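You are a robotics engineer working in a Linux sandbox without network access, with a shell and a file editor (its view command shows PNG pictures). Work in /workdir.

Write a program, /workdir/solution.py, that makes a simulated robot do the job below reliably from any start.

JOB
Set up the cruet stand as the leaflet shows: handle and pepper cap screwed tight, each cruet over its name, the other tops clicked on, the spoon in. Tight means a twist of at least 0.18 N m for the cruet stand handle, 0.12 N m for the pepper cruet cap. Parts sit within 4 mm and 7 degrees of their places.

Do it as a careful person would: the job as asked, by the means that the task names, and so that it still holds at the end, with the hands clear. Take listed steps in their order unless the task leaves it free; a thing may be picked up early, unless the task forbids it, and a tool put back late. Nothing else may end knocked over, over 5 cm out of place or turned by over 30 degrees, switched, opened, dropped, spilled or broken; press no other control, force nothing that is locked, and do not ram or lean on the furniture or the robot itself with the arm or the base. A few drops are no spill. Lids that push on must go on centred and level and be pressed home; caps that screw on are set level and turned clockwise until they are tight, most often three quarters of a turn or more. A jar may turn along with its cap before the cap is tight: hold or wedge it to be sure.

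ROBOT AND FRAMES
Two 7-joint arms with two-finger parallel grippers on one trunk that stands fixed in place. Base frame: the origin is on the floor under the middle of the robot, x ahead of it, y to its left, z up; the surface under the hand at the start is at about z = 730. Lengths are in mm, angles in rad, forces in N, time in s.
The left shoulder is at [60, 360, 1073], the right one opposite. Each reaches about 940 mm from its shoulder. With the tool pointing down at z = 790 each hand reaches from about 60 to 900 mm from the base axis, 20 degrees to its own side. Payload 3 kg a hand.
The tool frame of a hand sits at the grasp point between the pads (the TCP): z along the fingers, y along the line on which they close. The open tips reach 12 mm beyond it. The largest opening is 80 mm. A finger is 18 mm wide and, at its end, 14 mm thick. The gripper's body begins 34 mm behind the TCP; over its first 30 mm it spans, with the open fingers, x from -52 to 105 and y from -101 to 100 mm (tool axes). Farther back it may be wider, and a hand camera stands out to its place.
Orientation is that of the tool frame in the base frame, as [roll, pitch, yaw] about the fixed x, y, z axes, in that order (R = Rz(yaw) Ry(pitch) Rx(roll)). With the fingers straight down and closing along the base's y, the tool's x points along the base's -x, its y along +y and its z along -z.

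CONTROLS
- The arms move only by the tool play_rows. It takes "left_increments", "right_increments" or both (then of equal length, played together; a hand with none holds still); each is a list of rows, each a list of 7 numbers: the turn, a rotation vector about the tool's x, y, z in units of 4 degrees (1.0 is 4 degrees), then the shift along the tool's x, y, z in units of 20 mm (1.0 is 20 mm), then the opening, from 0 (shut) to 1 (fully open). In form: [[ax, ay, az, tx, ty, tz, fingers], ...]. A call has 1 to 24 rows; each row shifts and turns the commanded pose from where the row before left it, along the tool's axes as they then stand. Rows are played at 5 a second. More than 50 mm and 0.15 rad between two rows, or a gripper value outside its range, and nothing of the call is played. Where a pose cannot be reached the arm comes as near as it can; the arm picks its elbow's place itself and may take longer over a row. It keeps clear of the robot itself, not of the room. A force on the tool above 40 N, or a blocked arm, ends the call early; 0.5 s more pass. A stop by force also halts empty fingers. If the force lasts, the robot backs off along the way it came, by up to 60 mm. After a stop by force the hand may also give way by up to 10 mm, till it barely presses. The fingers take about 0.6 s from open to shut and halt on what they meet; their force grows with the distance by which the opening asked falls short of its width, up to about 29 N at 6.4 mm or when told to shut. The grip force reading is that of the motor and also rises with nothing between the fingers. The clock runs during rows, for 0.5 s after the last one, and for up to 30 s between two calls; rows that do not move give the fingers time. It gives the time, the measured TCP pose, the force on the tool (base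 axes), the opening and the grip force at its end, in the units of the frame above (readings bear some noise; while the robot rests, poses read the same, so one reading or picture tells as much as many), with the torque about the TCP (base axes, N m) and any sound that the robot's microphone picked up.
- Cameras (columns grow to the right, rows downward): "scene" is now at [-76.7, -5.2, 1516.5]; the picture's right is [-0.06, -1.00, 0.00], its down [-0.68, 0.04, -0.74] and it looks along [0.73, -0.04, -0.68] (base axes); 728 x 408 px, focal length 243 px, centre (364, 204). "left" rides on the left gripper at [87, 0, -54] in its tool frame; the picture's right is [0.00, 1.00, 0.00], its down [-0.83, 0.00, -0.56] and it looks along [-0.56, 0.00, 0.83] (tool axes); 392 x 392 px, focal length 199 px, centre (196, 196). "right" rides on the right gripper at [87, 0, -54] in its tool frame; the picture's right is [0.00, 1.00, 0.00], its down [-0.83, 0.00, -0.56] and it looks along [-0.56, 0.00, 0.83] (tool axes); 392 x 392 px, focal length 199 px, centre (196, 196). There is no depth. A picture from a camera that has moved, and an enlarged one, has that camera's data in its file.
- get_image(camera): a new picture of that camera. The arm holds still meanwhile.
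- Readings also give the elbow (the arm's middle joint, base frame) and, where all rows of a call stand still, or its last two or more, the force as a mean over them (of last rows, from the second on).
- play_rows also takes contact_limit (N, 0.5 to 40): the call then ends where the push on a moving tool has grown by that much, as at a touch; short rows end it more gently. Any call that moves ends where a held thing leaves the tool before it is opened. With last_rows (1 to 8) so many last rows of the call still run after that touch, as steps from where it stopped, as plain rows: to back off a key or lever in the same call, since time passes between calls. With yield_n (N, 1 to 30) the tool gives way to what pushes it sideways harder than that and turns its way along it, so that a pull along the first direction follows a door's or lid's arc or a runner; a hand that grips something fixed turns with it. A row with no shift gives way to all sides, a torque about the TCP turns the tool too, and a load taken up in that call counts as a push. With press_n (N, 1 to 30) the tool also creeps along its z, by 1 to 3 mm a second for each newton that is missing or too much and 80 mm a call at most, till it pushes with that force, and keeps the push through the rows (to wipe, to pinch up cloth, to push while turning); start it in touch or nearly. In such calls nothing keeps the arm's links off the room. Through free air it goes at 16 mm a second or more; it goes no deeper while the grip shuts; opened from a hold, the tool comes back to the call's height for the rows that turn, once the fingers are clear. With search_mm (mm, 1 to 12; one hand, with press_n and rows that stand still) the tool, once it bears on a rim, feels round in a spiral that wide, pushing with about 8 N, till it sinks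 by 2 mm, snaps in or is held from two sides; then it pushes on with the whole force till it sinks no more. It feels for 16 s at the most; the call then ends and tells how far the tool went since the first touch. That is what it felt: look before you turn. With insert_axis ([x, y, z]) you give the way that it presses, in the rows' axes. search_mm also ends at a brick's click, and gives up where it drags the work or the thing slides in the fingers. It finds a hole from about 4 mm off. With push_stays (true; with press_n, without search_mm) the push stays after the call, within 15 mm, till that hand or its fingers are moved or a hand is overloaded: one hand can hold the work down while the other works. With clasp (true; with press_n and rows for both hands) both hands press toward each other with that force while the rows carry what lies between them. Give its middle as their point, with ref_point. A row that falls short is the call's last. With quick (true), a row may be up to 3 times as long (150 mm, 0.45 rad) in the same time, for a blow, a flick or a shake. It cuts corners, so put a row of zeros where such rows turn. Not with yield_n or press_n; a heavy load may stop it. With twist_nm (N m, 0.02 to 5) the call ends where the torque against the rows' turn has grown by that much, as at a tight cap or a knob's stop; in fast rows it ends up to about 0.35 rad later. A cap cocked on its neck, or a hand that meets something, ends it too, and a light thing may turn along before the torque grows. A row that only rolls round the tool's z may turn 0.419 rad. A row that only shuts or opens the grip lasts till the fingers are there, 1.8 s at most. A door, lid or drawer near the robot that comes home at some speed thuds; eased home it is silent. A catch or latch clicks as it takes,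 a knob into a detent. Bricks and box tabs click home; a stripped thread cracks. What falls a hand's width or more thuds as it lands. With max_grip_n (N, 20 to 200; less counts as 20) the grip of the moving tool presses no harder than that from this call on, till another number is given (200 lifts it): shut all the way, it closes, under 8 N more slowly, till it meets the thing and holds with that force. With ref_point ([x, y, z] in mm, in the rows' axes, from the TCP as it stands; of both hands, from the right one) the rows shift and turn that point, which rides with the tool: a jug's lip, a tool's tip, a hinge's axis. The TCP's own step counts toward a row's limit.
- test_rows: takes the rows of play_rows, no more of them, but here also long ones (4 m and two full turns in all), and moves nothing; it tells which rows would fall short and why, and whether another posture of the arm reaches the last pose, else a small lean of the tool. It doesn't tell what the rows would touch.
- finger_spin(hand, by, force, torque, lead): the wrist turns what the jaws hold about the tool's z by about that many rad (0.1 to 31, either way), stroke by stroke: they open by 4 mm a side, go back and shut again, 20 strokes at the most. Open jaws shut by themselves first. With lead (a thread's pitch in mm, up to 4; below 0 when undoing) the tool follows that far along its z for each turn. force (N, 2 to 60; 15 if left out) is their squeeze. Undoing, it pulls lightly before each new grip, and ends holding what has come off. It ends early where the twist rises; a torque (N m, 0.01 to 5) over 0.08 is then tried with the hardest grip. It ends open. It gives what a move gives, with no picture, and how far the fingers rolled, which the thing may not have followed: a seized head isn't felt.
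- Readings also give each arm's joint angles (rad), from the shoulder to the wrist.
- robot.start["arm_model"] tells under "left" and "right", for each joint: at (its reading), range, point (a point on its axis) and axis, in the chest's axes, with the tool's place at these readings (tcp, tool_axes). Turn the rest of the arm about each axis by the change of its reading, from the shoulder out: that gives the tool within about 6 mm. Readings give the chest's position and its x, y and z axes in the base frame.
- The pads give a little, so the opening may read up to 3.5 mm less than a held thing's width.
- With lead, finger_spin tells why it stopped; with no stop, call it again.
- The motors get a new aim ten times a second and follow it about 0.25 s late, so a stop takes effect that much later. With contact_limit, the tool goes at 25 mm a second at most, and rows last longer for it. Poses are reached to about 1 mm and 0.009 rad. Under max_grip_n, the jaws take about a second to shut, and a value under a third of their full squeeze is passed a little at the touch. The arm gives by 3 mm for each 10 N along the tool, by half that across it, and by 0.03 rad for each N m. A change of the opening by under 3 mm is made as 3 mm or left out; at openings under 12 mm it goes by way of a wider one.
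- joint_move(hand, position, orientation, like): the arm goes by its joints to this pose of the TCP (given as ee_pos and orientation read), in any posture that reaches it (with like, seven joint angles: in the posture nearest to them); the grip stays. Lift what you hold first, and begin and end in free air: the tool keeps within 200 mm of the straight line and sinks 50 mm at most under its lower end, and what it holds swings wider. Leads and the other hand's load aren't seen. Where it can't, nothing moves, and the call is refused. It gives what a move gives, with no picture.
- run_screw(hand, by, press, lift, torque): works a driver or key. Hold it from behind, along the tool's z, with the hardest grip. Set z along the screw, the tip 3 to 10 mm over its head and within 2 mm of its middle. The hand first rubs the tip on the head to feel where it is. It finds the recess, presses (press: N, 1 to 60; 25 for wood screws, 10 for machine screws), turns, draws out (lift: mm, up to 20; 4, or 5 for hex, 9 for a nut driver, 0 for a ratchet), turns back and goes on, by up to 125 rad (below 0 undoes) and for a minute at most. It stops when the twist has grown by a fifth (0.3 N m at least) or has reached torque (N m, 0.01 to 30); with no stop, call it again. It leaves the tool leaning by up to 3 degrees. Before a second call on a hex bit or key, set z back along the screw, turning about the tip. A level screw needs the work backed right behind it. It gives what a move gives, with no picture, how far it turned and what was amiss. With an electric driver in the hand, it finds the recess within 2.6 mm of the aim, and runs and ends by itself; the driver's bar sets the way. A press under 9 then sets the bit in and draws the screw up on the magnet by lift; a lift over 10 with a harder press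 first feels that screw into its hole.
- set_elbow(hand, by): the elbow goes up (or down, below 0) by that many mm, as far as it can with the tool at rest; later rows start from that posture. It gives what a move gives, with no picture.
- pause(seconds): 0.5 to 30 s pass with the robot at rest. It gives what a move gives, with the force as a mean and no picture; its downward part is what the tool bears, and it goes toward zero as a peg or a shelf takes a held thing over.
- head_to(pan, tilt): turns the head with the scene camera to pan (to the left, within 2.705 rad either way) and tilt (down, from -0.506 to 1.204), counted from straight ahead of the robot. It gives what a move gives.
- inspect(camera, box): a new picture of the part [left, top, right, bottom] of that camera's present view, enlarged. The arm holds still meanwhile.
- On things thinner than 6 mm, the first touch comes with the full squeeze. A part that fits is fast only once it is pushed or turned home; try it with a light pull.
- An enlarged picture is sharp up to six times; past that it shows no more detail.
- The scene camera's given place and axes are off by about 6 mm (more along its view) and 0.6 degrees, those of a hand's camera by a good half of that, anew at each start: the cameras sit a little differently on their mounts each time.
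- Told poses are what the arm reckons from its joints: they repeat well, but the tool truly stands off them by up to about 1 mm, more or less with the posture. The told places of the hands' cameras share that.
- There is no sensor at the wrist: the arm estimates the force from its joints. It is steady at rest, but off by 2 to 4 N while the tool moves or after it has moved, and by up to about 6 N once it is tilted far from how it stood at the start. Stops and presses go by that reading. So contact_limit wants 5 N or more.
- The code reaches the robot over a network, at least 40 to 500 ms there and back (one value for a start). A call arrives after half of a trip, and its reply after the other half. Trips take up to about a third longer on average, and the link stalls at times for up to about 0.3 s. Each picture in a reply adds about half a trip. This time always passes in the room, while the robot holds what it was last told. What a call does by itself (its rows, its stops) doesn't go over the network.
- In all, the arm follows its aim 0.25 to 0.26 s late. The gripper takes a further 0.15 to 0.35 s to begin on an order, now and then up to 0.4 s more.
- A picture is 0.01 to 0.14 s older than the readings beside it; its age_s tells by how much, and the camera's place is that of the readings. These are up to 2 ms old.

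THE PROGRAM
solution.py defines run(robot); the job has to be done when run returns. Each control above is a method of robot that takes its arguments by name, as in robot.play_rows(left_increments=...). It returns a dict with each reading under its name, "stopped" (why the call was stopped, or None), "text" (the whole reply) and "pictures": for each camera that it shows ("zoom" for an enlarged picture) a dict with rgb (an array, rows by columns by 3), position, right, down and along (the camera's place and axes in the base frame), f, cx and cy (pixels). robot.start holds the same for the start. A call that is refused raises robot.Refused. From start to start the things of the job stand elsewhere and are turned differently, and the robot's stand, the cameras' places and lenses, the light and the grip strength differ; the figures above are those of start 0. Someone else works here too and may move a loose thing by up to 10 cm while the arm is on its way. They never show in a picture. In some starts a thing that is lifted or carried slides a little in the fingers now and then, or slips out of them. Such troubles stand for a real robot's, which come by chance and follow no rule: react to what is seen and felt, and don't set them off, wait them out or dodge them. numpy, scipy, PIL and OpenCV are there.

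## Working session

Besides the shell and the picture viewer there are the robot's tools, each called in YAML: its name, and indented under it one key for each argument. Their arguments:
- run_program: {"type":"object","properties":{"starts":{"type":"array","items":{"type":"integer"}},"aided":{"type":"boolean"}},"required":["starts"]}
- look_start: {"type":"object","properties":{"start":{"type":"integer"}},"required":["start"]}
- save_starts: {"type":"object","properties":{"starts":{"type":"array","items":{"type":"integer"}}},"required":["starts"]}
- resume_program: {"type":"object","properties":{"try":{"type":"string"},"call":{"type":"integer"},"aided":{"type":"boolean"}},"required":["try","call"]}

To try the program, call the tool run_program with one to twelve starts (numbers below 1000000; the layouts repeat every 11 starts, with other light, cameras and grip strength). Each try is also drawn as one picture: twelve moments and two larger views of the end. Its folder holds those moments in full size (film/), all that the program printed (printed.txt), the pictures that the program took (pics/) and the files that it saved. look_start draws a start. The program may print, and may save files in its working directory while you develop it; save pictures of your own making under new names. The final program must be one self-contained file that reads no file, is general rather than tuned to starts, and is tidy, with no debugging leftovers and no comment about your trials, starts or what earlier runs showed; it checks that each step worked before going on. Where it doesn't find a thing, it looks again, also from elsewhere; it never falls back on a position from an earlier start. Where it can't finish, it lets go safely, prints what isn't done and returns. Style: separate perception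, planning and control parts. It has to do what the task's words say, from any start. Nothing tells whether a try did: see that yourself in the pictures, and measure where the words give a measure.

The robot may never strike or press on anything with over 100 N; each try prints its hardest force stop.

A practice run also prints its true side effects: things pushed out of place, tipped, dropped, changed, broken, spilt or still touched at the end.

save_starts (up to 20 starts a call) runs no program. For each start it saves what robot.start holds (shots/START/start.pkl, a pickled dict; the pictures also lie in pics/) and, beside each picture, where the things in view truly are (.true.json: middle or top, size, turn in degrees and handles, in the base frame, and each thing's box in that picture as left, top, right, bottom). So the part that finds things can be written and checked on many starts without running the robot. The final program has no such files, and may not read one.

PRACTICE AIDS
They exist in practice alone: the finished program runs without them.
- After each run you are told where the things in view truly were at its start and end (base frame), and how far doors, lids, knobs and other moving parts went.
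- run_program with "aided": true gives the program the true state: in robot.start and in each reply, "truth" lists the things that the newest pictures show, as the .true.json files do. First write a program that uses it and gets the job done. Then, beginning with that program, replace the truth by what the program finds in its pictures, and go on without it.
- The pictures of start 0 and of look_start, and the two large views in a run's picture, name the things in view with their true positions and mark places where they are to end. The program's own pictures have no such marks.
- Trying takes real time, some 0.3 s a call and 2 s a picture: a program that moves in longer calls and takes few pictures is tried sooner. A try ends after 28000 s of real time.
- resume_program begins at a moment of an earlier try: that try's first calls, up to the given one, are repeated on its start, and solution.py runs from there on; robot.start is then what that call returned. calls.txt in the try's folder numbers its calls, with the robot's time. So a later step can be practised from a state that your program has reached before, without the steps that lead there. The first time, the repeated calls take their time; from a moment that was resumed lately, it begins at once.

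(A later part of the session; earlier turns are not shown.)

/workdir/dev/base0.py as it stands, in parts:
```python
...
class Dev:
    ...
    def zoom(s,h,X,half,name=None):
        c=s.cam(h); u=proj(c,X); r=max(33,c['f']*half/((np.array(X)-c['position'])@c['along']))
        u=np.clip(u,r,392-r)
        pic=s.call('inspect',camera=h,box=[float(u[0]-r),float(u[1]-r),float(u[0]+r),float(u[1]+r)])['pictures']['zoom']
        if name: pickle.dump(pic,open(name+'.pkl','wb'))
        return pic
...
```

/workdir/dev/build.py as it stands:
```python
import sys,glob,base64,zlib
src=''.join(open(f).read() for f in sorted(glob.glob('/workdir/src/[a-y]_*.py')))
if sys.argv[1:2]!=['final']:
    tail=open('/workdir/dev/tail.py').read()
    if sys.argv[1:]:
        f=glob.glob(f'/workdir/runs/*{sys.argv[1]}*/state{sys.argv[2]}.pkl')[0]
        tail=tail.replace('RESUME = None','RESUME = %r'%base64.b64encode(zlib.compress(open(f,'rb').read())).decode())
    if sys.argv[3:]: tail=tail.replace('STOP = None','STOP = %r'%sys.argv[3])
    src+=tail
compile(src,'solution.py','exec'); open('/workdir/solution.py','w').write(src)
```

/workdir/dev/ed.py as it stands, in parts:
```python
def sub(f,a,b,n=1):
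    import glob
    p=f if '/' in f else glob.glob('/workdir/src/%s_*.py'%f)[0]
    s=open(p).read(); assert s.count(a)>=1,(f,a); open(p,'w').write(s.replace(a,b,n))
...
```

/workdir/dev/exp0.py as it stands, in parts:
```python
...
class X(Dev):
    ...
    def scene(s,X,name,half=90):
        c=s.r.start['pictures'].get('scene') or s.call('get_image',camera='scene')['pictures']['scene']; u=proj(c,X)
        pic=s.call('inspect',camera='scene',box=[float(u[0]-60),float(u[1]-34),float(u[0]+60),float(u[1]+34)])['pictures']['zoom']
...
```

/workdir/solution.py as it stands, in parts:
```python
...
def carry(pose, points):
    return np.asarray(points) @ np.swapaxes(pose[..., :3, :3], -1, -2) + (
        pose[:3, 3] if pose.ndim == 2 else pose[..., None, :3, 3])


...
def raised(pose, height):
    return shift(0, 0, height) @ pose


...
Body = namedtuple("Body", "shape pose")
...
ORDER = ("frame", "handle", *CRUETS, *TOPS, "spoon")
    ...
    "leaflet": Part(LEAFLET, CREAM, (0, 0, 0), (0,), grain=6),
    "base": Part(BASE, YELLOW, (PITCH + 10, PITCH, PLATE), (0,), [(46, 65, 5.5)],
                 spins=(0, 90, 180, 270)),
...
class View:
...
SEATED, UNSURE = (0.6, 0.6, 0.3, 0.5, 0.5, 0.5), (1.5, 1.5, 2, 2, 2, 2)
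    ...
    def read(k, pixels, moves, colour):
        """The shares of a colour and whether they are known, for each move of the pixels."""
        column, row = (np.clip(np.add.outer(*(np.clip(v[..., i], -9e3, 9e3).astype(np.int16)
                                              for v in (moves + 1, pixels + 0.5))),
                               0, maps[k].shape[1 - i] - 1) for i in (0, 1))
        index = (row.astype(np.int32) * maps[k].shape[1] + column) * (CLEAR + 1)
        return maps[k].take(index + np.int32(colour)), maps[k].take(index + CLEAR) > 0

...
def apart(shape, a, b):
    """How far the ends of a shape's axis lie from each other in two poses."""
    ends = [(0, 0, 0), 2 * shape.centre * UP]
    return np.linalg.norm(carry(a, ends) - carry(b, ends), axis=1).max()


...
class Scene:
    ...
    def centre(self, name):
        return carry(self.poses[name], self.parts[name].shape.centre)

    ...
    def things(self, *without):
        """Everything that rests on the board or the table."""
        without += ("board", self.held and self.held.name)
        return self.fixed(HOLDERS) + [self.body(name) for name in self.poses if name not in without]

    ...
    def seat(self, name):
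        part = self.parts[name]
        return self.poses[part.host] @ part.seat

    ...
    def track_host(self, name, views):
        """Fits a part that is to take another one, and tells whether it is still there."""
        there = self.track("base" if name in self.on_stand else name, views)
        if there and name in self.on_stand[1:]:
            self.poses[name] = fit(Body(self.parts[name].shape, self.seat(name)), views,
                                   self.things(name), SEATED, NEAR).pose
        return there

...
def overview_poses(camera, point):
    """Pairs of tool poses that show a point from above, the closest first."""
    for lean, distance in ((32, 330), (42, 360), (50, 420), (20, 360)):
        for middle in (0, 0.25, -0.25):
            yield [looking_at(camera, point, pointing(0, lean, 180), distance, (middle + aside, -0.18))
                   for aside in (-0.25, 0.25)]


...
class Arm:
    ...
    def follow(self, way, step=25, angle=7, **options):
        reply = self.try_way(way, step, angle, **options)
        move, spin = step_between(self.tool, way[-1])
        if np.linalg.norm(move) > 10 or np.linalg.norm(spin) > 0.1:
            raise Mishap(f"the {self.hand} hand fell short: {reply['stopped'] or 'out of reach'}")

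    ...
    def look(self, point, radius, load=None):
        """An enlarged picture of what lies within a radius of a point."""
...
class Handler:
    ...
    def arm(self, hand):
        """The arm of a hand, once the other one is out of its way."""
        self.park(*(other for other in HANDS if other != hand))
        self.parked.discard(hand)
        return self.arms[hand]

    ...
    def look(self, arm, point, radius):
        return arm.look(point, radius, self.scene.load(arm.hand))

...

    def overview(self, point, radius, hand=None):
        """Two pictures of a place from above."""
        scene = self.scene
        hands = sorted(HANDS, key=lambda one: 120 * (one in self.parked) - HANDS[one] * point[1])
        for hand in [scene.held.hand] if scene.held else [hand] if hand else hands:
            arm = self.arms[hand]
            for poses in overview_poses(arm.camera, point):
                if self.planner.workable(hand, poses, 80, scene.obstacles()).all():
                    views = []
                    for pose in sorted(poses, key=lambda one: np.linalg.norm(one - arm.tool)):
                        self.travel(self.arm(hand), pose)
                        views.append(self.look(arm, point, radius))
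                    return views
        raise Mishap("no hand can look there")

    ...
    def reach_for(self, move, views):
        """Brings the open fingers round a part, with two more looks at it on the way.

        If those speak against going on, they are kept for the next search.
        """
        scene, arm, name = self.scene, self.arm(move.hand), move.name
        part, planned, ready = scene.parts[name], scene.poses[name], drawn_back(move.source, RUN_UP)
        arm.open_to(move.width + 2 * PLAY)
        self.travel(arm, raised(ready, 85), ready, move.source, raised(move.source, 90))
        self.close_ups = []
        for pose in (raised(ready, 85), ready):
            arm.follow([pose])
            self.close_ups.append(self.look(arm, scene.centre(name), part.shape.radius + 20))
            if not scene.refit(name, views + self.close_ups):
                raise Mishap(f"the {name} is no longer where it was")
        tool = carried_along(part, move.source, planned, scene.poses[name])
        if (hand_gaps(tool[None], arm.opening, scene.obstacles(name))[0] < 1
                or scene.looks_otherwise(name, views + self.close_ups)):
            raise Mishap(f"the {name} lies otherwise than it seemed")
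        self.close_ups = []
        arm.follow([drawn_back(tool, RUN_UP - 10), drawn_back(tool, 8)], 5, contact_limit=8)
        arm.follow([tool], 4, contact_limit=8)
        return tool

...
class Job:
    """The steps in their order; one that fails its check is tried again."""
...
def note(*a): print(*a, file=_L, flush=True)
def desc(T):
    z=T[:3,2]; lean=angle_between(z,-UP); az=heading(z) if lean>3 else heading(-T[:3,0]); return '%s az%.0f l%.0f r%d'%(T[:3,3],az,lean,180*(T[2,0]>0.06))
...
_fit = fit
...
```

```bash
cd /workdir && cat src/d_planning.py
```

```text
# =============================================================================
# Planning
# =============================================================================

HANDS = {"left": 1, "right": -1}
AMPLE, TIGHT = 12.0, 2.5    # gaps between the robot and other things: plenty, and the least
PLAY = 5.0                  # gap between an open finger and the thing that it takes or leaves
RUN_UP = 50.0               # the open hand comes and goes this far along its fingers
DROPS = (3.0, 10.0)         # how far above the board a thing may be let go: as a rule, and at most
CAP_GRIP, CAP_STROKE = 75.0, 110.0      # the fingers' height on the pepper cruet, and their turn
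BOW_GRIP = 109.0                        # their height on the handle
STROKE_ENDS = {"left": -205.0, "right": -50.0}  # how far clockwise a hand turns from above
STAND_RANGE = 90.0      # how far the stand may be slid from the board's middle
ARM_RADII = np.array([50, 55, 62, 62, 58, 58, 62])


class Kinematics:
    """The postures of one arm, in closed form for a row of angles of its last joint."""

    UPPER, FORE, BEND, OFFSET, HAND = 316.0, 384.0, 82.5, 88.0, 207.0

    def __init__(self, start, hand):
        model = self.model = start["arm_model"][hand]
        self.chest = shift(start["chest position"])
        self.shoulder = carry(self.chest, model["point"][0])
        self.limits = np.array(model["range"])
        self.signs = np.where((np.arange(7) % 2 == 0) & (hand == "left"), -1, 1)

    def tool_at(self, joints):
        model, pose = self.model, self.chest
        for axis, change, point in zip(model["axis"], joints - model["at"], model["point"]):
            pose = pose @ turn(axis, np.degrees(change), point)
        return pose @ pose_of(np.transpose(model["tool_axes"]), model["tcp"])

    def room(self, joints):
        return np.minimum(joints - self.limits[:, 0], self.limits[:, 1] - joints).min(-1)

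    def postures(self, tools, count):
        """Joint angles, room to the joints' limits, wrist, elbow and wrist axis of each."""
        def inner(a, b):
            return dot(a, b)[..., None]

        def swing(a, b, axis):
            return np.arctan2(inner(np.cross(a, b), axis), inner(a, b))

        x, y, z, tcp = (tools[:, None, :3, i] for i in range(4))
        q7 = np.linspace(*self.limits[6], count + 2)[None, 1:-1, None] * self.signs[6]
        side = np.sin(q7) * y - np.cos(q7) * x
        wrist = tcp - self.HAND * z - self.OFFSET * side - self.shoulder
        upper, fore = np.hypot(self.UPPER, self.BEND), np.hypot(self.FORE, self.BEND)
        stretch = (inner(wrist, wrist) - upper ** 2 - fore ** 2) / (2 * upper * fore)
        q4 = (np.arccos(np.clip(stretch, -1, 1)) + np.arctan2(self.BEND, self.UPPER)
              + np.arctan2(self.BEND, self.FORE))
        along = self.FORE + self.UPPER * np.cos(q4) + self.BEND * np.sin(q4)
        across = self.BEND * np.cos(q4) - self.UPPER * np.sin(q4) - self.BEND
        cosine = along / np.hypot(inner(wrist, z), inner(wrist, side))
        wrist_axis, found = np.cross(side, z), []
        for flip in (1, -1):
            q6 = np.arctan2(inner(wrist, side), inner(wrist, z))
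            q6 = (q6 + flip * np.arccos(np.clip(cosine, -1, 1)) + 1.5) % (2 * np.pi) - 1.5
            forearm = np.cos(q6) * z + np.sin(q6) * side
            normal = (wrist - along * forearm) / across
            elbow_axis = np.cross(forearm, normal)
            arm = np.cos(q4) * forearm - np.sin(q4) * normal
            q1, q2 = np.arctan2(arm[..., 1:2], arm[..., :1]), np.arccos(np.clip(arm[..., 2:], -1, 1))
            elbow = self.UPPER * arm + self.BEND * np.cross(elbow_axis, arm)
            for q1, q2 in ((q1, q2), (q1 - np.pi * np.sign(q1), -q2)):
                q3 = swing(np.concatenate([-np.sin(q1), np.cos(q1), 0 * q1], -1), elbow_axis, arm)
                q5 = swing(elbow_axis, wrist_axis, forearm)
                joints = np.concatenate([q1, q2, q3, q4, q5, q6, q7 + 0 * q1], -1) * self.signs
                room = np.minimum(self.room(joints), q4[..., 0] - 0.55)
                found.append((joints, np.where(np.maximum(stretch, cosine)[..., 0] < 1, room, -1),
                              wrist + self.shoulder, elbow + self.shoulder, wrist_axis))
        return [np.concatenate(field, 1) for field in zip(*found)]

    def best(self, tools, near=None, count=36):
        """The easiest posture for each tool pose: its joints, its room and balls round the arm."""
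        tools = np.reshape(tools, (-1, 4, 4))
        joints, room, wrist, elbow, axis = self.postures(tools, count)
        strain = (np.abs(joints) @ [0.2, 0, 0.2, 0, 0.08, 0, 0] - 3 * np.minimum(room, 0.4)
                  - elbow[..., 2] / 500 + 20 * (room < 0.05))
        if near is not None:
            strain += 0.3 * np.abs(joints - near).sum(-1)
        pick = np.arange(len(tools)), strain.argmin(1)
        wrist, elbow, axis = wrist[pick], elbow[pick], axis[pick]
        balls = np.stack([*(tools[:, :3, 3] - back * tools[:, :3, 2] for back in (195, 245)),
                          wrist + 30 * axis, wrist - 30 * axis,
                          *(wrist + (elbow - wrist) * part for part in (0.2, 0.4, 0.7))], 1)
        return joints[pick], room[pick], balls

    def keeps_posture(self, joints, start, end):
        """Whether the joints can go smoothly along a straight way, and have room at its end."""
        for choices, room in zip(*self.postures(subdivide([start, end], 40, 8), 72)[:2]):
            steps = np.where(room > 0.05, np.abs(choices - joints).max(-1), np.inf)
            if steps.min() > 0.6:
                return False
            joints = choices[(steps - 0.5 * np.minimum(room, 0.4)).argmin()]
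        return self.room(joints) > min(0.25, self.best(end)[1][0] - 0.05)


def gripper_points():
    """Points on the shut gripper, the side to which each opens, and the extra room it needs."""
    palm, finger = (np.concatenate([carry(s.place, s.surface(spacing)) for s in shape.solids])
                    for shape, spacing in ((PALM, 15), (FINGER, 6)))
    palm, finger = palm[PALM.distance(palm) > -1], finger[FINGER.distance(finger) > -1]
    side = np.repeat([0, 1, -1], [len(palm), len(finger), len(finger)])
    return np.vstack([palm, finger, finger * (1, -1, 1)]), side, 4.0 * (side == 0)


HAND_POINTS, HAND_SIDES, HAND_SLACK = gripper_points()


def least_gaps(points, slack, bodies):
    """For each row of points, the least gap to the bodies; the flat ground may come nearer."""
    flat = np.float32(points).reshape(-1, 3)
    slack, columns = np.broadcast_to(slack, points.shape[:-1]).ravel(), flat.T.copy()
    gaps, reach = np.full(len(flat), AMPLE), slack.max() + AMPLE
    low, high = columns.min(1), columns.max(1)
    for shape, pose in bodies:
        corners = carry(pose, shape.corners)
        start, end = corners.min(0) - reach, corners.max(0) + reach
        if (start < high).all() and (end > low).all():
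            near = np.flatnonzero((columns[2] < end[2]) & (columns[1] > start[1]) & (
                columns[1] < end[1]) & (columns[0] > start[0]) & (columns[0] < end[0]))
            found = shape.distance(carry(inverse(pose), flat[near])) - slack[near]
            gaps[near] = np.minimum(gaps[near], found + 1.5 * (shape in (BOARD, TABLE)))
    return gaps.reshape(points.shape[:-1]).min(-1)


def hand_gaps(tools, openings, bodies):
    """The least gap between the gripper and the bodies, for each tool pose."""
    halves, gaps = np.broadcast_to(openings, len(tools)) / 2, np.empty(len(tools))
    for i in range(0, len(tools), 200):
        batch = slice(i, i + 200)
        points = HAND_POINTS + np.multiply.outer(np.outer(halves[batch], HAND_SIDES), Y)
        gaps[batch] = least_gaps(carry(tools[batch], points), HAND_SLACK, bodies)
    return gaps


Grasps = namedtuple("Grasps", "tool width cost")        # the tool's pose in the part's frame
Station = namedtuple("Station", "pose lift")            # a part at rest, and its way up from there
Access = namedtuple("Access", "cost tool joints")       # for each grasp and side, at a station
Move = namedtuple("Move", "name hand width source target station", defaults=(None, None))
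STRAIGHT_UP = np.outer([20, 50, 90], UP)


def grasps_of(part):
    """The ways to hold a part between the pads with nothing else of the gripper touching it."""
    found = []
    for low, high, radius in part.bands:
        line = np.outer(np.arange(low, high, 0.25), UP)
        spots = [(0, 3), (0, 7)] + [(0, 9), (4, 8), (-4, 8)] * (high - low < 25)
        spots += [(0, 10), (6.5, 10), (-6.5, 10), (7, 5), (-7, 5)] * (high - low < 12)
        heights = np.linspace(low, high, 2 * max(1, round((high - low) / 16)) + 1)[1::2]
        for height, lean, roll, (across, along) in product(heights, range(0, 170, 10), (0, 180), spots):
            tool = shift(0, 0, height) @ pointing(0, lean, roll) @ shift(-across, 0, -along)
            on_pad = carry(inverse(tool), line)
            touch = 0.25 * ((np.abs(on_pad[:, 0]) < 8.5) & (np.abs(on_pad[:, 2] - 3) < 8.5)).sum()
            if touch >= 4.5:
                found.append((tool, 2 * radius, 5 / touch + 0.04 * np.hypot(across, along - 3)
                              + (0.5 + 1.2 * (40 < lean < 140)) * (roll == 0)
                              + abs(height - part.shape.centre[2] - 10) / 150))
    for roll, across, along in product((0, 180), (-4, 0, 4), (3, 7)) if part.length else ():
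        found.append((shift(0, 0, part.length / 2) @ turn(X, 90) @ turn(Y, 90) @ turn(UP, roll)
                      @ shift(across, 0, -along), part.length, 1.5 + 0.04 * abs(across)))
    grasps = Grasps(*map(np.array, zip(*found)))
    itself = [Body(part.shape, turn(UP, -part.spins[0]))]
    fitting = hand_gaps(grasps.tool, grasps.width + 2, itself) > 0.3
    for back in (0, 8, 16, 30):
        fitting &= hand_gaps(drawn_back(grasps.tool, back), grasps.width + 2 * PLAY, itself) > 2
    return selected(grasps, fitting)


def presses_of(part):
    """The ways to push on a part's top with the shut fingers: by their ends, edge or side."""
    leans, top = np.array([0, 20, 35, 50, 70, 90]), shift(0, 0, part.shape.points[:, 2].max())
    tools = [top @ pointing(0, lean, 180) @ shift(9 * (lean > 0), 0, -4 if lean == 90 else -12)
             for lean in leans]
    return Grasps(np.array(tools), np.full(len(leans), 2.0), 3.0 * (leans % 90 > 0))


def seat_station(part, host, post):
    """A part's seat on its host; the way up leads away from the stand's post, under the handle."""
    pose = host @ part.seat
    away = (pose[:3, 3] - post) * (1, 1, 0)
    aside = 30 * unit(away) * (np.linalg.norm(away) > 10)
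    return Station(pose, np.array([part.depth / 2 * UP, (part.depth + 6) * UP, *(
        aside + (part.depth + rise) * UP for rise in (16, 50, 90, 130))]))


def carried_along(part, tool, old, new):
    """The tool pose for the same grasp once a part is known to be at a new pose."""
    spin, period = heading((inverse(new) @ old)[:3, 0]), part.spins[1] - part.spins[0]
    if period >= 90:
        spin = period * round(spin / period)
    return new @ turn(UP, spin) @ inverse(old) @ tool


def from_above(cruet):
    """The right hand's pose on the pepper cap at the start of a stroke."""
    return placed(pointing(70, 0), cruet[:3, 3] + CAP_GRIP * UP)


def side_grip(cruet):
    """The left hand's pose on the body of the lifted pepper cruet."""
    return drawn_back(placed(pointing(-75, 105), carry(cruet, 18 * UP)), 3)


def looking_at(camera, point, attitude, distance, aim=(0, -0.18)):
    """The tool pose that shows a point at a distance, at a place in the picture (focal lengths)."""
    mount = attitude @ camera.mount
    return placed(attitude, point - distance * mount[:3, :3] @ unit([*aim, 1]) - mount[:3, 3])


def calibration_poses(camera, side, point):
    views = [(-20, 30, 180, 260), (-85, 40, 180, 270), (15, 55, 180, 270),
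             (0, 35, 180, 340, (0.6, -0.3)), (0, 35, 180, 340, (-0.6, -0.3)), (-30, 5, 180, 260),
             (-70, 10, 0, 300), (0, 0, 0, 300)]
    return [looking_at(camera, point, pointing(side * azimuth, lean, roll), *rest)
            for azimuth, lean, roll, *rest in views]


def overview_poses(camera, point):
    """Pairs of tool poses that show a point from above, the closest first."""
    for lean, distance in ((32, 330), (42, 360), (50, 420), (20, 360)):
        for middle in (0, 0.25, -0.25):
            yield [looking_at(camera, point, pointing(0, lean, 180), distance, (middle + aside, -0.18))
                   for aside in (-0.25, 0.25)]


class Planner:
    """Chooses hands, grasps, put-down spots, viewpoints and the ways between them."""

    def __init__(self, start):
        self.arms = {hand: Kinematics(start, hand) for hand in HANDS}
        self.known_grasps, self.shunned = {}, []

    def grasps(self, part):
        key = part.shape, part.spins
        if key not in self.known_grasps:
            self.known_grasps[key] = grasps_of(part)
        return self.known_grasps[key]

    def strain(self, hand, tools, bodies):
        """An arm's cost and joints at tool poses; no cost is higher than out of reach or blocked."""
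        joints, room, balls = self.arms[hand].best(tools, count=12)
        gaps = least_gaps(balls, ARM_RADII, bodies)
        cost = 4 * np.maximum(0.4 - room, 0) + 0.05 * (AMPLE - gaps)
        for other, tool in self.shunned:
            alike = np.linalg.norm((tools - tool)[:, :3] * (1, 1, 1, 0.02), axis=(1, 2)) < 0.6
            cost += 3 * alike * (other == hand)
        return np.where((room > 0.1) & (gaps > TIGHT), cost, np.inf), joints

    def access(self, part, grasps, station, bodies, wanted=True):
        """How well each hand can take a part from a station, or leave it there, with each grasp."""
        tools = station.pose @ turn(UP, part.spins) @ grasps.tool[:, None]
        count, tools = tools.shape[:2], tools.reshape(-1, 4, 4)
        widths = np.repeat(grasps.width, count[1])
        gaps = np.where(np.repeat(wanted & (grasps.width > 0), count[1]) & (tools[:, 2, 2] < 0.3)
                        & (np.abs(tools[:, 2, 1]) < 0.75), AMPLE, 0)
        itself = [Body(part.shape, station.pose)]
        stages = [(back, 0 * UP, []) for back in (0, 15, 32)]
        stages += [(RUN_UP, rise * UP, itself) for rise in (0, 40, 85)]
        stages += [(0, offset, []) for offset in station.lift]
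        for back, offset, more in stages:
            live = np.flatnonzero(gaps > TIGHT)
            gaps[live] = np.minimum(gaps[live], hand_gaps(
                shift(offset) @ drawn_back(tools[live], back), widths[live] + 2 * PLAY, bodies + more))
        live, found = np.flatnonzero(gaps > TIGHT), {}
        movable = [body for body in bodies if body.shape is not HOLDERS]
        live = live[hand_gaps(tools[live], widths[live] - 2, movable) > 1]
        for hand in HANDS:
            cost, joints = np.full(len(tools), np.inf), np.zeros((len(tools), 7))
            if len(live):
                strain, joints[live] = self.strain(hand, tools[live], bodies)
                above, _ = self.strain(hand, raised(drawn_back(tools[live], RUN_UP), 100), [])
                cost[live] = (6 / gaps[live] + 3 * np.abs(tools[live, 2, 1]) + 0.5 * tools[live, 2, 2]
                              + strain + above / 2)
            found[hand] = Access(*(a.reshape(count + a.shape[1:]) for a in (cost, tools, joints)))
        return found

    @staticmethod
    def link(name, grasps, source, target, station):
        """The cheapest move with one hand and one grasp between two stations, if there is any."""
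        least, move = np.inf, None
        for hand in source:
            a, b = source[hand], target[hand]
            costs = (grasps.cost[:, None, None] + a.cost[:, :, None] + b.cost[:, None]
                     + 0.2 * np.linalg.norm(a.joints[:, :, None] - b.joints[:, None], axis=-1))
            i, j, k = np.unravel_index(costs.argmin(), costs.shape)
            if costs[i, j, k] < least:
                least = costs[i, j, k]
                move = Move(name, hand, grasps.width[i], a.tool[i, j], b.tool[i, k], station)
        return move

    @staticmethod
    def spots(part, board, bodies, liking):
        """Stations on free parts of the board; `liking` scores places."""
        shape, things = part.shape, [body for body in bodies if body.shape not in (BOARD, TABLE)]
        places = carry(board, [(x, y, BOARD_THICKNESS) for x in range(-110, 111, 10)
                               for y in range(-320, 321, 10)])
        room = np.min([thing.shape.distance(carry(inverse(thing.pose), places + 8 * UP))
                       for thing in things], 0) - np.hypot(*shape.points.T[:2]).max()
        for drop, tilt in product(DROPS, part.tilts):
            if drop > DROPS[0] and not tilt % 180:
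                continue
            score = np.where(room > AMPLE, np.minimum(room, 60) + liking(places), -np.inf)
            for _ in range(6):
                place = places[score.argmax()]
                if not np.isfinite(score.max()):
                    break
                score[np.linalg.norm(places - place, axis=1) < 50] = -np.inf
                for azimuth in range(0, 360, 45 if tilt % 180 else 360):
                    pose = shift(place) @ turn(UP, azimuth) @ turn(X, tilt) @ shift(-shape.centre)
                    pose = lowered(shape, pose, place[2] + drop)
                    on_board = np.abs(carry(inverse(board) @ pose, shape.corners)) < BOARD.solids[0].half
                    if gap(Body(shape, pose), things) > AMPLE and (on_board[:, :2].all() or not tilt):
                        yield Station(pose, STRAIGHT_UP)

    def departure(self, name, scene, bodies):
        """The grasps for a part, and the hands' access to it where it is now."""
        part, pose, held = scene.parts[name], scene.poses[name], scene.held
        grasps = self.grasps(part)
        if held:
            tool = turn(UP, -part.spins[0]) @ inverse(held.grip)
            grasps = joined([grasps, Grasps(tool[None], [held.width], [0])])
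            cost = np.append(np.full(len(grasps.cost) - 1, np.inf), 0)[:, None]
            tools = np.tile(pose @ inverse(held.grip), (len(cost), 1, 1, 1))
            joints = self.arms[held.hand].best(tools[0])[0]
            return grasps, {held.hand: Access(cost, tools, joints[None])}
        others = [body for body in bodies if body.shape not in (BOARD, TABLE, HOLDERS, LEAFLET)]
        rest = gap(Body(part.shape, pose), others)
        free = all(gap(Body(part.shape, raised(pose, rise)), others) > min(rest, 0) - 1.5
                   for rise in (5, 12, 25))
        return grasps, self.access(part, grasps, Station(pose, STRAIGHT_UP), bodies, free)

    def transfer(self, name, scene, stations, ignored=(), at_once=True):
        """The next move that takes a part to one of the stations, at once or by way of a spot."""
        part, bodies = scene.parts[name], scene.obstacles(name, *ignored)
        grasps, source = self.departure(name, scene, bodies)
        usable = np.any([np.isfinite(access.cost).any(1) for access in source.values()], 0)
        if not usable.any():
            return None
        for station in stations * at_once:
            move = self.link(name, grasps, source, self.access(part, grasps, station, bodies, usable),
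                             station)
            if move:
                return move
        target = self.access(part, grasps, stations[0], bodies)
        if not any(np.isfinite(access.cost).any() for access in target.values()):
            return None
        board = scene.poses["board"]
        for spot in self.spots(part, board, bodies,
                               lambda places: -np.abs(places[:, 1]) / 8 - places[:, 0] / 12):
            move = self.link(name, grasps, source, self.access(part, grasps, spot, bodies, usable), spot)
            rest = Station(lowered(part.shape, spot.pose, board[2, 3] + BOARD_THICKNESS), spot.lift)
            if move and self.link(name, grasps, self.access(part, grasps, rest, bodies), target, None):
                return move
        return None

    def open_spots(self, name, scene, *places):
        """Stations for a part that are easy to reach and away from some places."""
        def liking(spots):
            distances = np.linalg.norm(spots[:, None] - np.array(places), axis=-1).min(1)
            return np.minimum(distances, 190) - np.abs(spots[:, 1]) / 10 - spots[:, 0] / 4

        return list(self.spots(scene.parts[name], scene.poses["board"], scene.obstacles(name), liking))

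    def clearing(self, name, scene, *places):
        """A move that takes a part to a spot away from some places."""
        spots = self.open_spots(name, scene, *places)
        return self.transfer(name, scene, spots) if spots else None

    def next_move(self, name, scene, stations):
        """A move toward the stations, or else one that clears the way for it."""
        move = self.transfer(name, scene, stations)
        if move:
            return move
        places = scene.centre(name), stations[0].pose[:3, 3]
        distances = {other: np.linalg.norm(scene.centre(other) - places, axis=1).min()
                     for other in scene.loose() if other != name}
        near = [other for other in sorted(distances, key=distances.get) if distances[other] < 170]
        for count in range(1, len(near) + 1):
            if self.transfer(name, scene, stations, near[:count]):
                return next(filter(None, (self.clearing(other, scene, *places)
                                          for other in near[count - 1::-1])), None)
        return None

    def pressing(self, name, scene, station):
        """The move that pushes a seated top home with the shut fingers."""
        presses = presses_of(scene.parts[name])
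        access = self.access(scene.parts[name], presses, station, scene.obstacles(name))
        return self.link(name, presses, access, access, station)

    def hemmed_in(self, scene):
        """The loose parts that will be hard to get at once the stand is built up to their turn."""
        future = scene.imagined()
        for name in [name for name in ORDER if name in future.loose()]:
            bodies = future.obstacles(name)
            if name != "handle" and "handle" in future.poses:
                bodies.append(Body(PARTS["handle"].shape, future.poses["handle"] @ turn(UP, -35)))
            grasps, source = self.departure(name, future, bodies)
            if sum((grasps.cost[:, None] + access.cost < 5).sum() for access in source.values()) < 3:
                yield name
            if scene.parts[name].host in future.poses:
                future.poses[name] = future.seat(name)

    def turner(self, point):
        """The room in the joints of the arm that works on a point from above best, and its hand."""
        tool = placed(pointing(0, 0), point)
        return max((arm.best(tool)[1][0], hand) for hand, arm in self.arms.items())

    @staticmethod
    def free_part(scene, slide):
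        """As much of a slide of the stand as keeps it on the board and clear of other things."""
        (shape, base), things = scene.standing("base")
        least = min(gap(Body(shape, base), things), TIGHT) - 0.5

        def free(part):
            pose = shift(part * slide) @ base
            return (abs(carry(inverse(scene.poses["board"]), pose[:3, 3])[0]) < STAND_RANGE + 1
                    and gap(Body(shape, pose), things) > least)

        return slide * max(takewhile(free, np.arange(1, 7) / 6), default=0)

    def slide_nearer(self, scene):
        """The shortest free slide of the stand that lets a hand turn its handle."""
        bow = carry(scene.seat("handle"), BOW_GRIP * UP)
        slides = (self.free_part(scene, length * direction) for length, direction
                  in product(range(0, 101, 20), turn(UP, (180, 135, 225))[:, :3, 0]))
        return next((slide for slide in slides if self.turner(bow + slide)[0] > 0.15), 0 * X)

    def sliding(self, scene, slide):
        """The move that slides the stand by its post, its frame or its bow, whichever is on top."""
        name = scene.on_stand[:3][-1]
        part = BY_THE_BOW if name == "handle" else scene.parts[name]
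        grasps = self.grasps(part)
        stages = [self.access(part, grasps, Station(stage.poses[name], STRAIGHT_UP),
                              stage.obstacles(name))
                  for stage in map(scene.imagined, np.outer((0, 0.5, 1), slide))]
        access = {hand: stages[0][hand]._replace(cost=sum(stage[hand].cost for stage in stages))
                  for hand in HANDS}
        move = self.link(name, grasps, access, access, None)
        return move and move._replace(target=shift(slide) @ move.source)

    def making_way(self, name, scene):
        """The move that slides the stand to where it leaves most grasps of a loose part free."""
        def ease(slide):
            future = scene.imagined(slide)
            return sum(np.isfinite(access.cost).sum() for ignored in ([name], future.loose())
                       for access in self.departure(name, future, future.obstacles(*ignored))[1].values())

        slides = [self.free_part(scene, STAND_RANGE * direction)
                  for direction in turn(UP, range(0, 360, 45))[:, :3, 0]]
        gains = np.array([ease(slide) for slide in slides]) - ease(0 * X)
        return next(filter(None, (self.sliding(scene, slides[i])
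                                  for i in np.argsort(-gains) if gains[i] > 0)), None)

    def open_above(self, pose, scene):
        """Whether the pepper cruet, at a pose, stands where the right hand can turn a cap on it."""
        tools = from_above(pose) @ turn(UP, np.linspace(0, CAP_STROKE, 6))
        return pose[2, 2] > 0.99 and self.workable(
            "right", [*tools, raised(tools[0], 135), raised(tools[-1], 135)], 44,
            scene.obstacles("pepper cruet", "pepper cap")).all()

    def capping_spots(self, scene):
        """Stations for the pepper cruet that are open above, best to the right of the stand."""
        best = scene.centre("base") + (-90, -160, 0)
        spots = self.spots(scene.parts["pepper cruet"], scene.poses["board"],
                           scene.obstacles("pepper cruet"),
                           lambda places: -np.linalg.norm(places - best, axis=1) / 3)
        return [spot for spot in spots if self.open_above(spot.pose, scene)]

    def meeting(self, grip, bodies):
        """Where the right hand holds the cruet up, and where the left hand then takes its body."""
        for place in ((600, -60, 1010), (540, -60, 1010), (540, -60, 1070), (600, -60, 1090)):
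            upper = placed(pointing(60, 0), place)
            approach = [drawn_back(side_grip(upper @ grip), back) for back in (0, 70, 150)]
            if self.workable("left", approach, 70, bodies).all():
                return upper
        return None

    def escape(self, hand, tool, opening, bodies, load, post):
        """The freest way up and away from where a hand is."""
        aside, back = shift(30 * unit((tool[:3, 3] - post) * (1, 1, 0))), drawn_back(tool, RUN_UP)
        ways = [[back, raised(back, 60)]] * (not load) + [[raised(tool, 90)]]
        ways += [[raised(tool, rise), *(aside @ raised(tool, rise + more) for more in (10, 50))]
                 for rise in (5, 20, 46)]
        return max(ways, key=lambda way: np.minimum(6, self.gaps_along(
            hand, subdivide([tool, *way], 6, 8), opening, bodies, load)).min().round())

    def gaps_along(self, hand, tools, opening, bodies, load=None):
        """The least gap that arm, gripper and load leave to the bodies at each of the tool poses."""
        balls = self.arms[hand].best(tools, count=12)[2]
        gaps = np.minimum(hand_gaps(tools, opening, bodies), least_gaps(balls, ARM_RADII, bodies))
        if load:
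            gaps = np.minimum(gaps, least_gaps(
                carry(tools @ load.pose, load.shape.points[::5]), 0, bodies))
        return gaps

    def crossings(self, hand, start, end, opening, bodies, load):
        """Ways up, across and down between two tool poses that keep clear, the lowest first."""
        low = min(start[2, 3], end[2, 3])
        for height in np.arange(low, max(low, TABLE_HEIGHT + 370) + 60, 30):
            way = [raised(pose, max(height - pose[2, 3], 0)) for pose in (start, end)]
            if self.gaps_along(hand, subdivide(way[:1] + way, 20, 8), opening, bodies, load).min() > 9:
                yield way + [end]

    def staging(self, hand, tool):
        """A pose high up, near the robot and easy to reach, where an arm may change its posture."""
        (x, y, z), side = tool[:3, 3], HANDS[hand]
        poses = placed(tool, [(min(x, 570), side * max(side * y, least), max(z, TABLE_HEIGHT + 370))
                              for least in (-30, 60, 150, 240)])
        return poses[np.minimum(self.arms[hand].best(poses)[1], 0.25).argmax()]

    def stops(self, hand, start, end, scene):
        """High and free tool poses, with their joints, on the way from one posture to another."""
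        for joints in np.linspace(start, end, 8)[1:-1]:
            tool = self.arms[hand].tool_at(joints)
            tool = raised(tool, max(TABLE_HEIGHT + 330 - tool[2, 3], 0))
            if self.gaps_along(hand, tool[None], 80, scene.obstacles(), scene.load(hand))[0] > 9:
                yield tool, joints

    def workable(self, hand, tools, opening, bodies):
        """Which of the tool poses an arm reaches with plenty of room."""
        tools = np.array(tools)
        return np.isfinite(self.strain(hand, tools, bodies)[0]) & (hand_gaps(tools, opening, bodies) > 9)
```

```bash
cd /workdir && cat dev/l.sh dev/ov.py; ls runs | tail -12; grep -n "=====\|MISHAP\|is_seated\|sits_already\|DUG\|dig_out" runs/044_start137*/log.txt | cut -c1-190 | head -80
```

```text
#!/bin/bash
# l.sh rundir-pattern from-pattern lines [width]
f=$(ls -d /workdir/runs/*$1* | tail -1)/log.txt
sed -n "/${2:-.}/,\$p" $f | grep -vE '^    look' | grep -vE '^    [0-9]+ play_ [lr] [0-9]+  \[.*\]  *$' | sed 's/ q \[[^]]*\]//; s/ Mz [-0-9.]*//; s/{.contact_limit.: \([0-9]*\)}/c\1/; s/row [0-9]* (\(left\|right\) hand): //' | grep -vE "${5:- joint }" | head -${3:-40} | cut -c1-${4:-170}
# ov.py RUN n[,n..] [radius name] : overlays of logged looks with the poses known at the next look
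import sys; sys.path.insert(0,'dev'); from lib import *
g=load(); globals().update(g)
from PIL import Image
def logged(run):
    d=sorted(glob.glob(f'/workdir/runs/{run}*')+glob.glob(f'/workdir/runs/*start{run}'))[-1]; V=pickle.load(open(d+'/views.pkl','rb')); fs=sorted(glob.glob(d+'/pics/*zoom.png'),key=lambda f:int(os.path.basename(f).split('_')[0]))[-len(V):]
    return {v['n']:{**v,'file':f} for v,f in zip(V,fs)}
def scene_of(v):
    s=Scene(); s.poses=dict(v['poses']); s.held=v['held'] and (Held(*v['held']) if len(v['held'])==5 else Held(*v['held'][:2],v['held'][3],v['held'][2],v['held'][2])); s.on_stand=list(v['on'])
    if s.held and not isinstance(s.held.fits,list): s.held=s.held._replace(fits=[s.held.fits])
    if v['capped']: s.parts['pepper cruet']=[0,CAPPED,LOOSELY_CAPPED][v['capped']]
    return s
def view_of(v):
    c=Camera.__new__(Camera); c.error,c.gain,c.mount=v['error'],v['gain'],v['mount']; s=scene_of(v)
    return View(c,{**v['pic'],'rgb':np.array(Image.open(v['file']).convert('RGB'))},v['tool'],v['width'],s.load(v['hand']))
if __name__=='sol' and sys.argv[0].endswith('ov.py'):
    Lg=logged(sys.argv[1]); ims=[]; ks=sorted(Lg)
    for n in map(int,sys.argv[2].split(',')):
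        v=Lg[n]; w=view_of(v); s=scene_of(v); nx=scene_of(Lg[ks[min(ks.index(n)+1,len(ks)-1)]])
        if (nx.held and nx.held.name)==(s.held and s.held.name) and nx.parts==s.parts: s=nx
        B=[s.body(k) for k in s.poses if k not in ('board','leaflet',s.held and s.held.name)]
        if s.held: B.append(Body(s.parts[s.held.name].shape,w.tool@s.held.grip)); w.riders=w.riders[:3]
        ims.append(label(overlay(g,w,B,size=int(os.environ.get('S',392)),others=B),str(n)))
    sheet(ims,int(os.environ.get('C',min(len(ims),3))))
039_start130
039_start131
039_start134
040_start132
040_start133
040_start135
040_start136
041_start133
042_start133
043_start133
044_start137
044_start138
1:===== find the things () call 0 [0s]
98:===== make room () call 147 [179s]
136:===== mount the frame () call 189 [264s]
137:dig_out frame [264s]
212:DUG True
261:   is_seated frame True s0.46 seen 2670 off [-0.1  0.2  1.4] 1.4 err [0.2 0.4 0. ] t0/0 y1/92@0
262:===== mount the handle () call 319 [453s]
263:dig_out handle [453s]
332:DUG True
379:!!!!! MISHAP forced drop
392:===== mount the handle () call 458 [667s]
393:sits_already handle [667s]
399:   is_seated handle False s0.45 seen 519 off [ 0.3 -0.  -0.8] 1.5 err [  0.7   0.3 -69.2] t0/0 y126/133@0
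477:dig_out handle [838s]
478:!!!!! MISHAP no way was found to handle the handle
488:===== mount the handle () call 601 [867s]
489:sits_already handle [867s]
495:   is_seated handle False s0.45 seen 519 off [ 0.3  0.6 -0.5] 1.4 err [ -10.7   37.7 -121.7] t90/0 y-73/133@0
513:dig_out handle [920s]
521:!!!!! MISHAP the left hand fell short: stopped in row 4 (left hand): the force on the tool passed its limit at 40 N (the readings are from after the stop); the commanded pose is now the 
531:===== mount the handle () call 650 [953s]
532:sits_already handle [953s]
538:   is_seated handle False s0.45 seen 524 off [ 0.4  1.2 -0.5] 1.7 err [  7.6  58.  -82.1] t64/0 y34/133@0
617:!!!!! MISHAP the handle was not found
629:===== mount the handle () call 799 [1125s]
630:sits_already handle [1125s]
636:   is_seated handle True s0.45 seen 519 off [ 0.3  1.4 -0.8] 1.7 err [ 0.4  0.4 -1.1] t0/0 y126/133@0
637:===== tighten the handle () call 807 [1135s]
706:===== set the cap on () call 892 [1299s]
801:   is_seated pepper cap True s0.57 seen 349 off [-0.9  0.3  0.8] 1.2 err [-0.8  0.5  0.3] t0/0 y-57/62@0
802:===== tighten the cap () call 993 [1435s]
863:===== mount the oil cruet () call 1065 [1601s]
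939:!!!!! MISHAP forced drop
952:===== mount the oil cruet () call 1160 [1754s]
953:sits_already oil cruet [1754s]
959:   is_seated oil cruet False s0.45 seen 421 off [0.2 0.4 0.3] 0.9 err [  1.2   0.6 -13.8] t0/0 y-44/-166@0
1008:   is_seated oil cruet True s0.44 seen 472 off [ 0.3  0.2 -0. ] 2.1 err [-0.1  0.4  0.7] t0/0 y-1/-153@0
1009:===== mount the vinegar cruet () call 1215 [1828s]
1010:dig_out vinegar cruet [1828s]
1085:DUG True
1136:   is_seated vinegar cruet True s0.46 seen 479 off [-0.9 -1.1  0.1] 1.4 err [1.4 1.2 1. ] t0/0 y-9/84@0
1137:===== mount the pepper cruet () call 1346 [2020s]
1187:   is_seated pepper cruet True s0.39 seen 643 off [0.9 0.5 0.4] 1.1 err [-1.6  0.6  0.6] t0/0 y-9/-89@0
1188:===== mount the mustard cruet () call 1395 [2117s]
1239:   is_seated mustard cruet True s0.57 seen 397 off [-0.3  0.1  0.8] 1.1 err [0.5 0.9 1.5] t0/0 y-9/-45@0
1240:===== mount the oil stopper () call 1445 [2203s]
1315:!!!!! MISHAP forced drop
1326:===== mount the oil stopper () call 1531 [2385s]
1327:sits_already oil stopper [2385s]
1334:   is_seated oil stopper True s0.69 seen 245 off [0.6 0.6 1. ] 1.3 err [-0.4  1.1 -1. ] t0/0 y-8/75@0
1335:===== click the oil stopper on () call 1539 [2403s]
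1352:===== mount the vinegar stopper () call 1556 [2433s]
1408:   is_seated vinegar stopper True s0.62 seen 226 off [-0.4  0.   0.7] 0.8 err [ 0.4 -0.2  1.6] t0/0 y-8/-106@0
1409:===== mount the mustard lid () call 1606 [2519s]
1463:!!!!! MISHAP forced drop
1475:===== mount the mustard lid () call 1677 [2680s]
1476:sits_already mustard lid [2680s]
1483:   is_seated mustard lid True s0.68 seen 449 off [0.1 0.9 0.7] 1.2 err [ 0.6 -0.4  1. ] t0/0 y-8/-68@0
1484:===== click the mustard lid on () call 1685 [2697s]
1499:===== mount the spoon () call 1700 [2718s]
1500:dig_out spoon [2718s]
1573:DUG True
1627:   is_seated spoon True s0.52 seen 218 off [0.7 0.1 0.6] 0.9 err [-1.8 -1.2  1.4] t0/0 y-15/117@0
1628:===== check the stand () call 1828 [2941s]
```

```bash
cd /workdir && cat dev/ed.py; ls tmp | head -50; ls pics | head; ls runs | head -20; ls runs/001*/pics | head -30
```

```text
def sub(f,a,b,n=1):
    import glob
    p=f if '/' in f else glob.glob('/workdir/src/%s_*.py'%f)[0]
    s=open(p).read(); assert s.count(a)>=1,(f,a); open(p,'w').write(s.replace(a,b,n))
def between(f,a,b,new):
    import glob
    p=f if '/' in f else glob.glob('/workdir/src/%s_*.py'%f)[0]
    s=open(p).read(); i=s.index(a); j=s.index(b,i) if b else len(s); open(p,'w').write(s[:i]+new+s[j:])
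a.png
aims0.pkl
aims1.pkl
b.png
bench_035_start111.pkl
bench_035_start112.pkl
bench_035_start113.pkl
bench_035_start114.pkl
bench_036_start115.pkl
bench_036_start116.pkl
bench_036_start117.pkl
bench_036_start118.pkl
bench_036_start119.pkl
bench_036_start120.pkl
cal.py
cal0.npy
cals.pkl
col.py
dr0.txt
dr1.txt
e.py
joined.py
k.py
m.py
map.py
o1
o1.txt
o2
o2.txt
p0.py
p1.py
p2.py
p3.py
p4.py
p5.py
prof
redo.py
rep133.py
run.py
seats.py
slides0.pkl
slides1.pkl
t1.py
t10.py
t11.py
t12.py
t13.py
t14.py
t15.py
t16.py
002_start1
003_start0
004_start0
004_start1
004_start10
004_start2
004_start3
004_start4
004_start5
004_start6
004_start7
004_start8
004_start9
005_start0
006_start0
007_start0
008_start0
009_start0
010_start0
011_start0ls: cannot access 'runs/001*/pics': No such file or directory
```

```bash
cd /workdir && ls runs/002_start1 runs/002_start1/pics runs/003_start0/pics | head -60; ls pics data | head -20; ls tmp/*.png
```

```text
runs/002_start1:
pics

runs/002_start1/pics:
000_left.json
000_left.png
000_right.json
000_right.png
000_scene.json
000_scene.png

runs/003_start0/pics:
000_left.json
000_left.png
000_right.json
000_right.png
000_scene.json
000_scene.png
001_zoom.json
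001_zoom.png
002_zoom.json
002_zoom.png
003_zoom.json
003_zoom.png
004_zoom.json
004_zoom.png
005_zoom.json
005_zoom.png
data:
0.pkl
1.pkl
10.pkl
2.pkl
3.pkl
4.pkl
5.pkl
6.pkl
7.pkl
8.pkl
9.pkl

pics:
tmp/a.png
tmp/b.png
```

```bash
cd /workdir && python - <<'E'
from PIL import Image
import glob
fs=sorted(glob.glob('runs/003_start0/pics/*zoom.png'))
ims=[Image.open(f).convert('RGB') for f in fs]
print([i.size for i in ims])
W=Image.new('RGB',(3*420,2*300))
for k,i in enumerate(ims):
    j=i.copy(); j.thumbnail((420,300)); W.paste(j,(k%3*420,k//3*300))
W.save('tmp/a.png')
E
```

```text
[(728, 408), (728, 408), (392, 392), (392, 392), (392, 392)]
```

View /workdir/tmp/a.png

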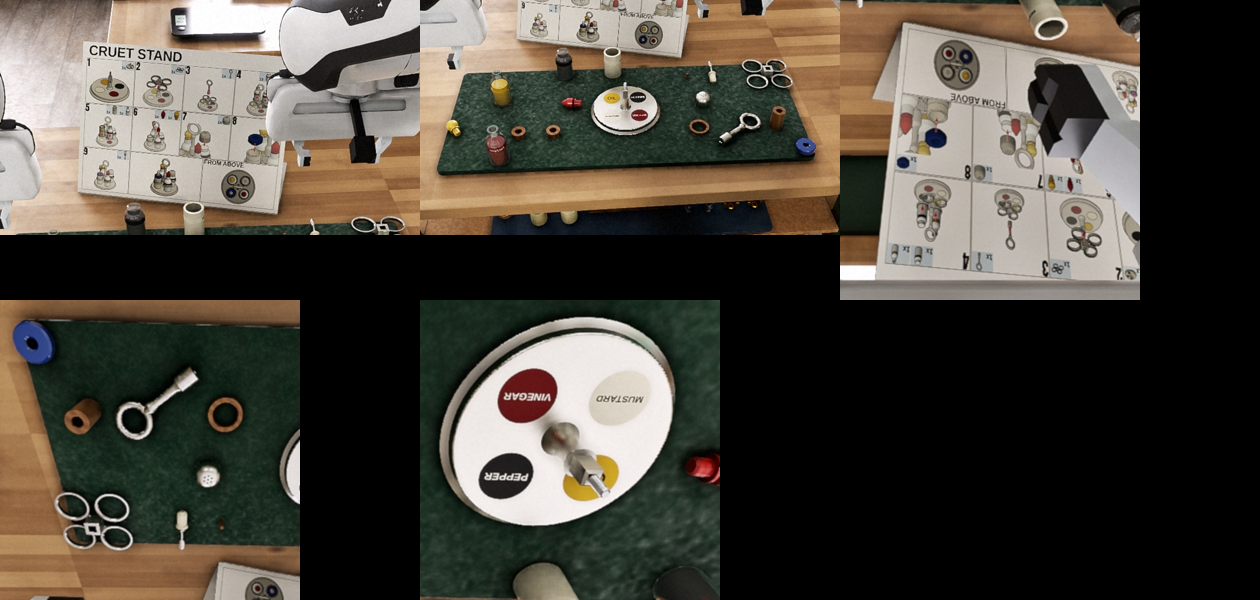

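```bash
cd /workdir && export OMP_NUM_THREADS=1 OPENBLAS_NUM_THREADS=1 && python - <<'E'
exec(open('dev/ed.py').read())
sub('b','[(46, 65, 5.5)]','[(52, 65, 5.5)]')
sub('f','''        for pose in (raised(ready, 85), ready):
            arm.follow([pose])
            views.append(self.look(arm, scene.centre("base"), 90))''','''        for pose in (raised(ready, 85), ready):
            arm.follow([pose], 5, contact_limit=10)
            views.append(self.look(arm, scene.centre("base"), 90))''')
sub('d','''def overview_poses(camera, point):
    """Pairs of tool poses that show a point from above, the closest first."""
    for lean, distance in ((32, 330), (42, 360), (50, 420), (20, 360)):''','''def overview_poses(camera, point, aslant):
    """Pairs of tool poses that show a point from above, the closest first."""
    for lean, distance in ((75, 240), (65, 270)) * aslant + ((32, 330), (42, 360), (50, 420), (20, 360)):''')
sub('f','def overview(self, point, radius, hand=None):','def overview(self, point, radius, hand=None, aslant=False):')
sub('f','overview_poses(arm.camera, point)','overview_poses(arm.camera, point, aslant)')
E
cat > dev/hook_slant.py <<'E'

_mount = Job.mount
def _mounted(self, name):
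    _mount(self, name)
    h, sc = self.handler, self.scene
    nxt = ORDER[ORDER.index(name) + 1:][:1]
    for other in (name, *nxt):
        views = h.overview(carry(sc.seat(other), sc.parts[other].shape.centre), 100, aslant=True)
        on = other in sc.on_stand
        if on: sc.on_stand.remove(other); keep = sc.poses.pop(other)
        sc.track_host(sc.parts[other].host, views)
        f = _fit(Body(sc.parts[other].shape, sc.seat(other)), views, sc.things(other), UNSURE)
        note("SLANT", other, "full" if on else "empty", "%.2f seen %.0f off %.1f" % (f.support, f.seen, apart(sc.parts[other].shape, f.pose, sc.seat(other))), [v.n for v in views], desc(views[0].tool))
        if on: sc.on_stand.append(other); sc.poses[other] = sc.seat(other)
Job.mount = _mounted
E
python dev/build.py && cat dev/hook_slant.py >> solution.py && python -c "import ast;ast.parse(open('solution.py').read())"
```

```text
(no output)
```

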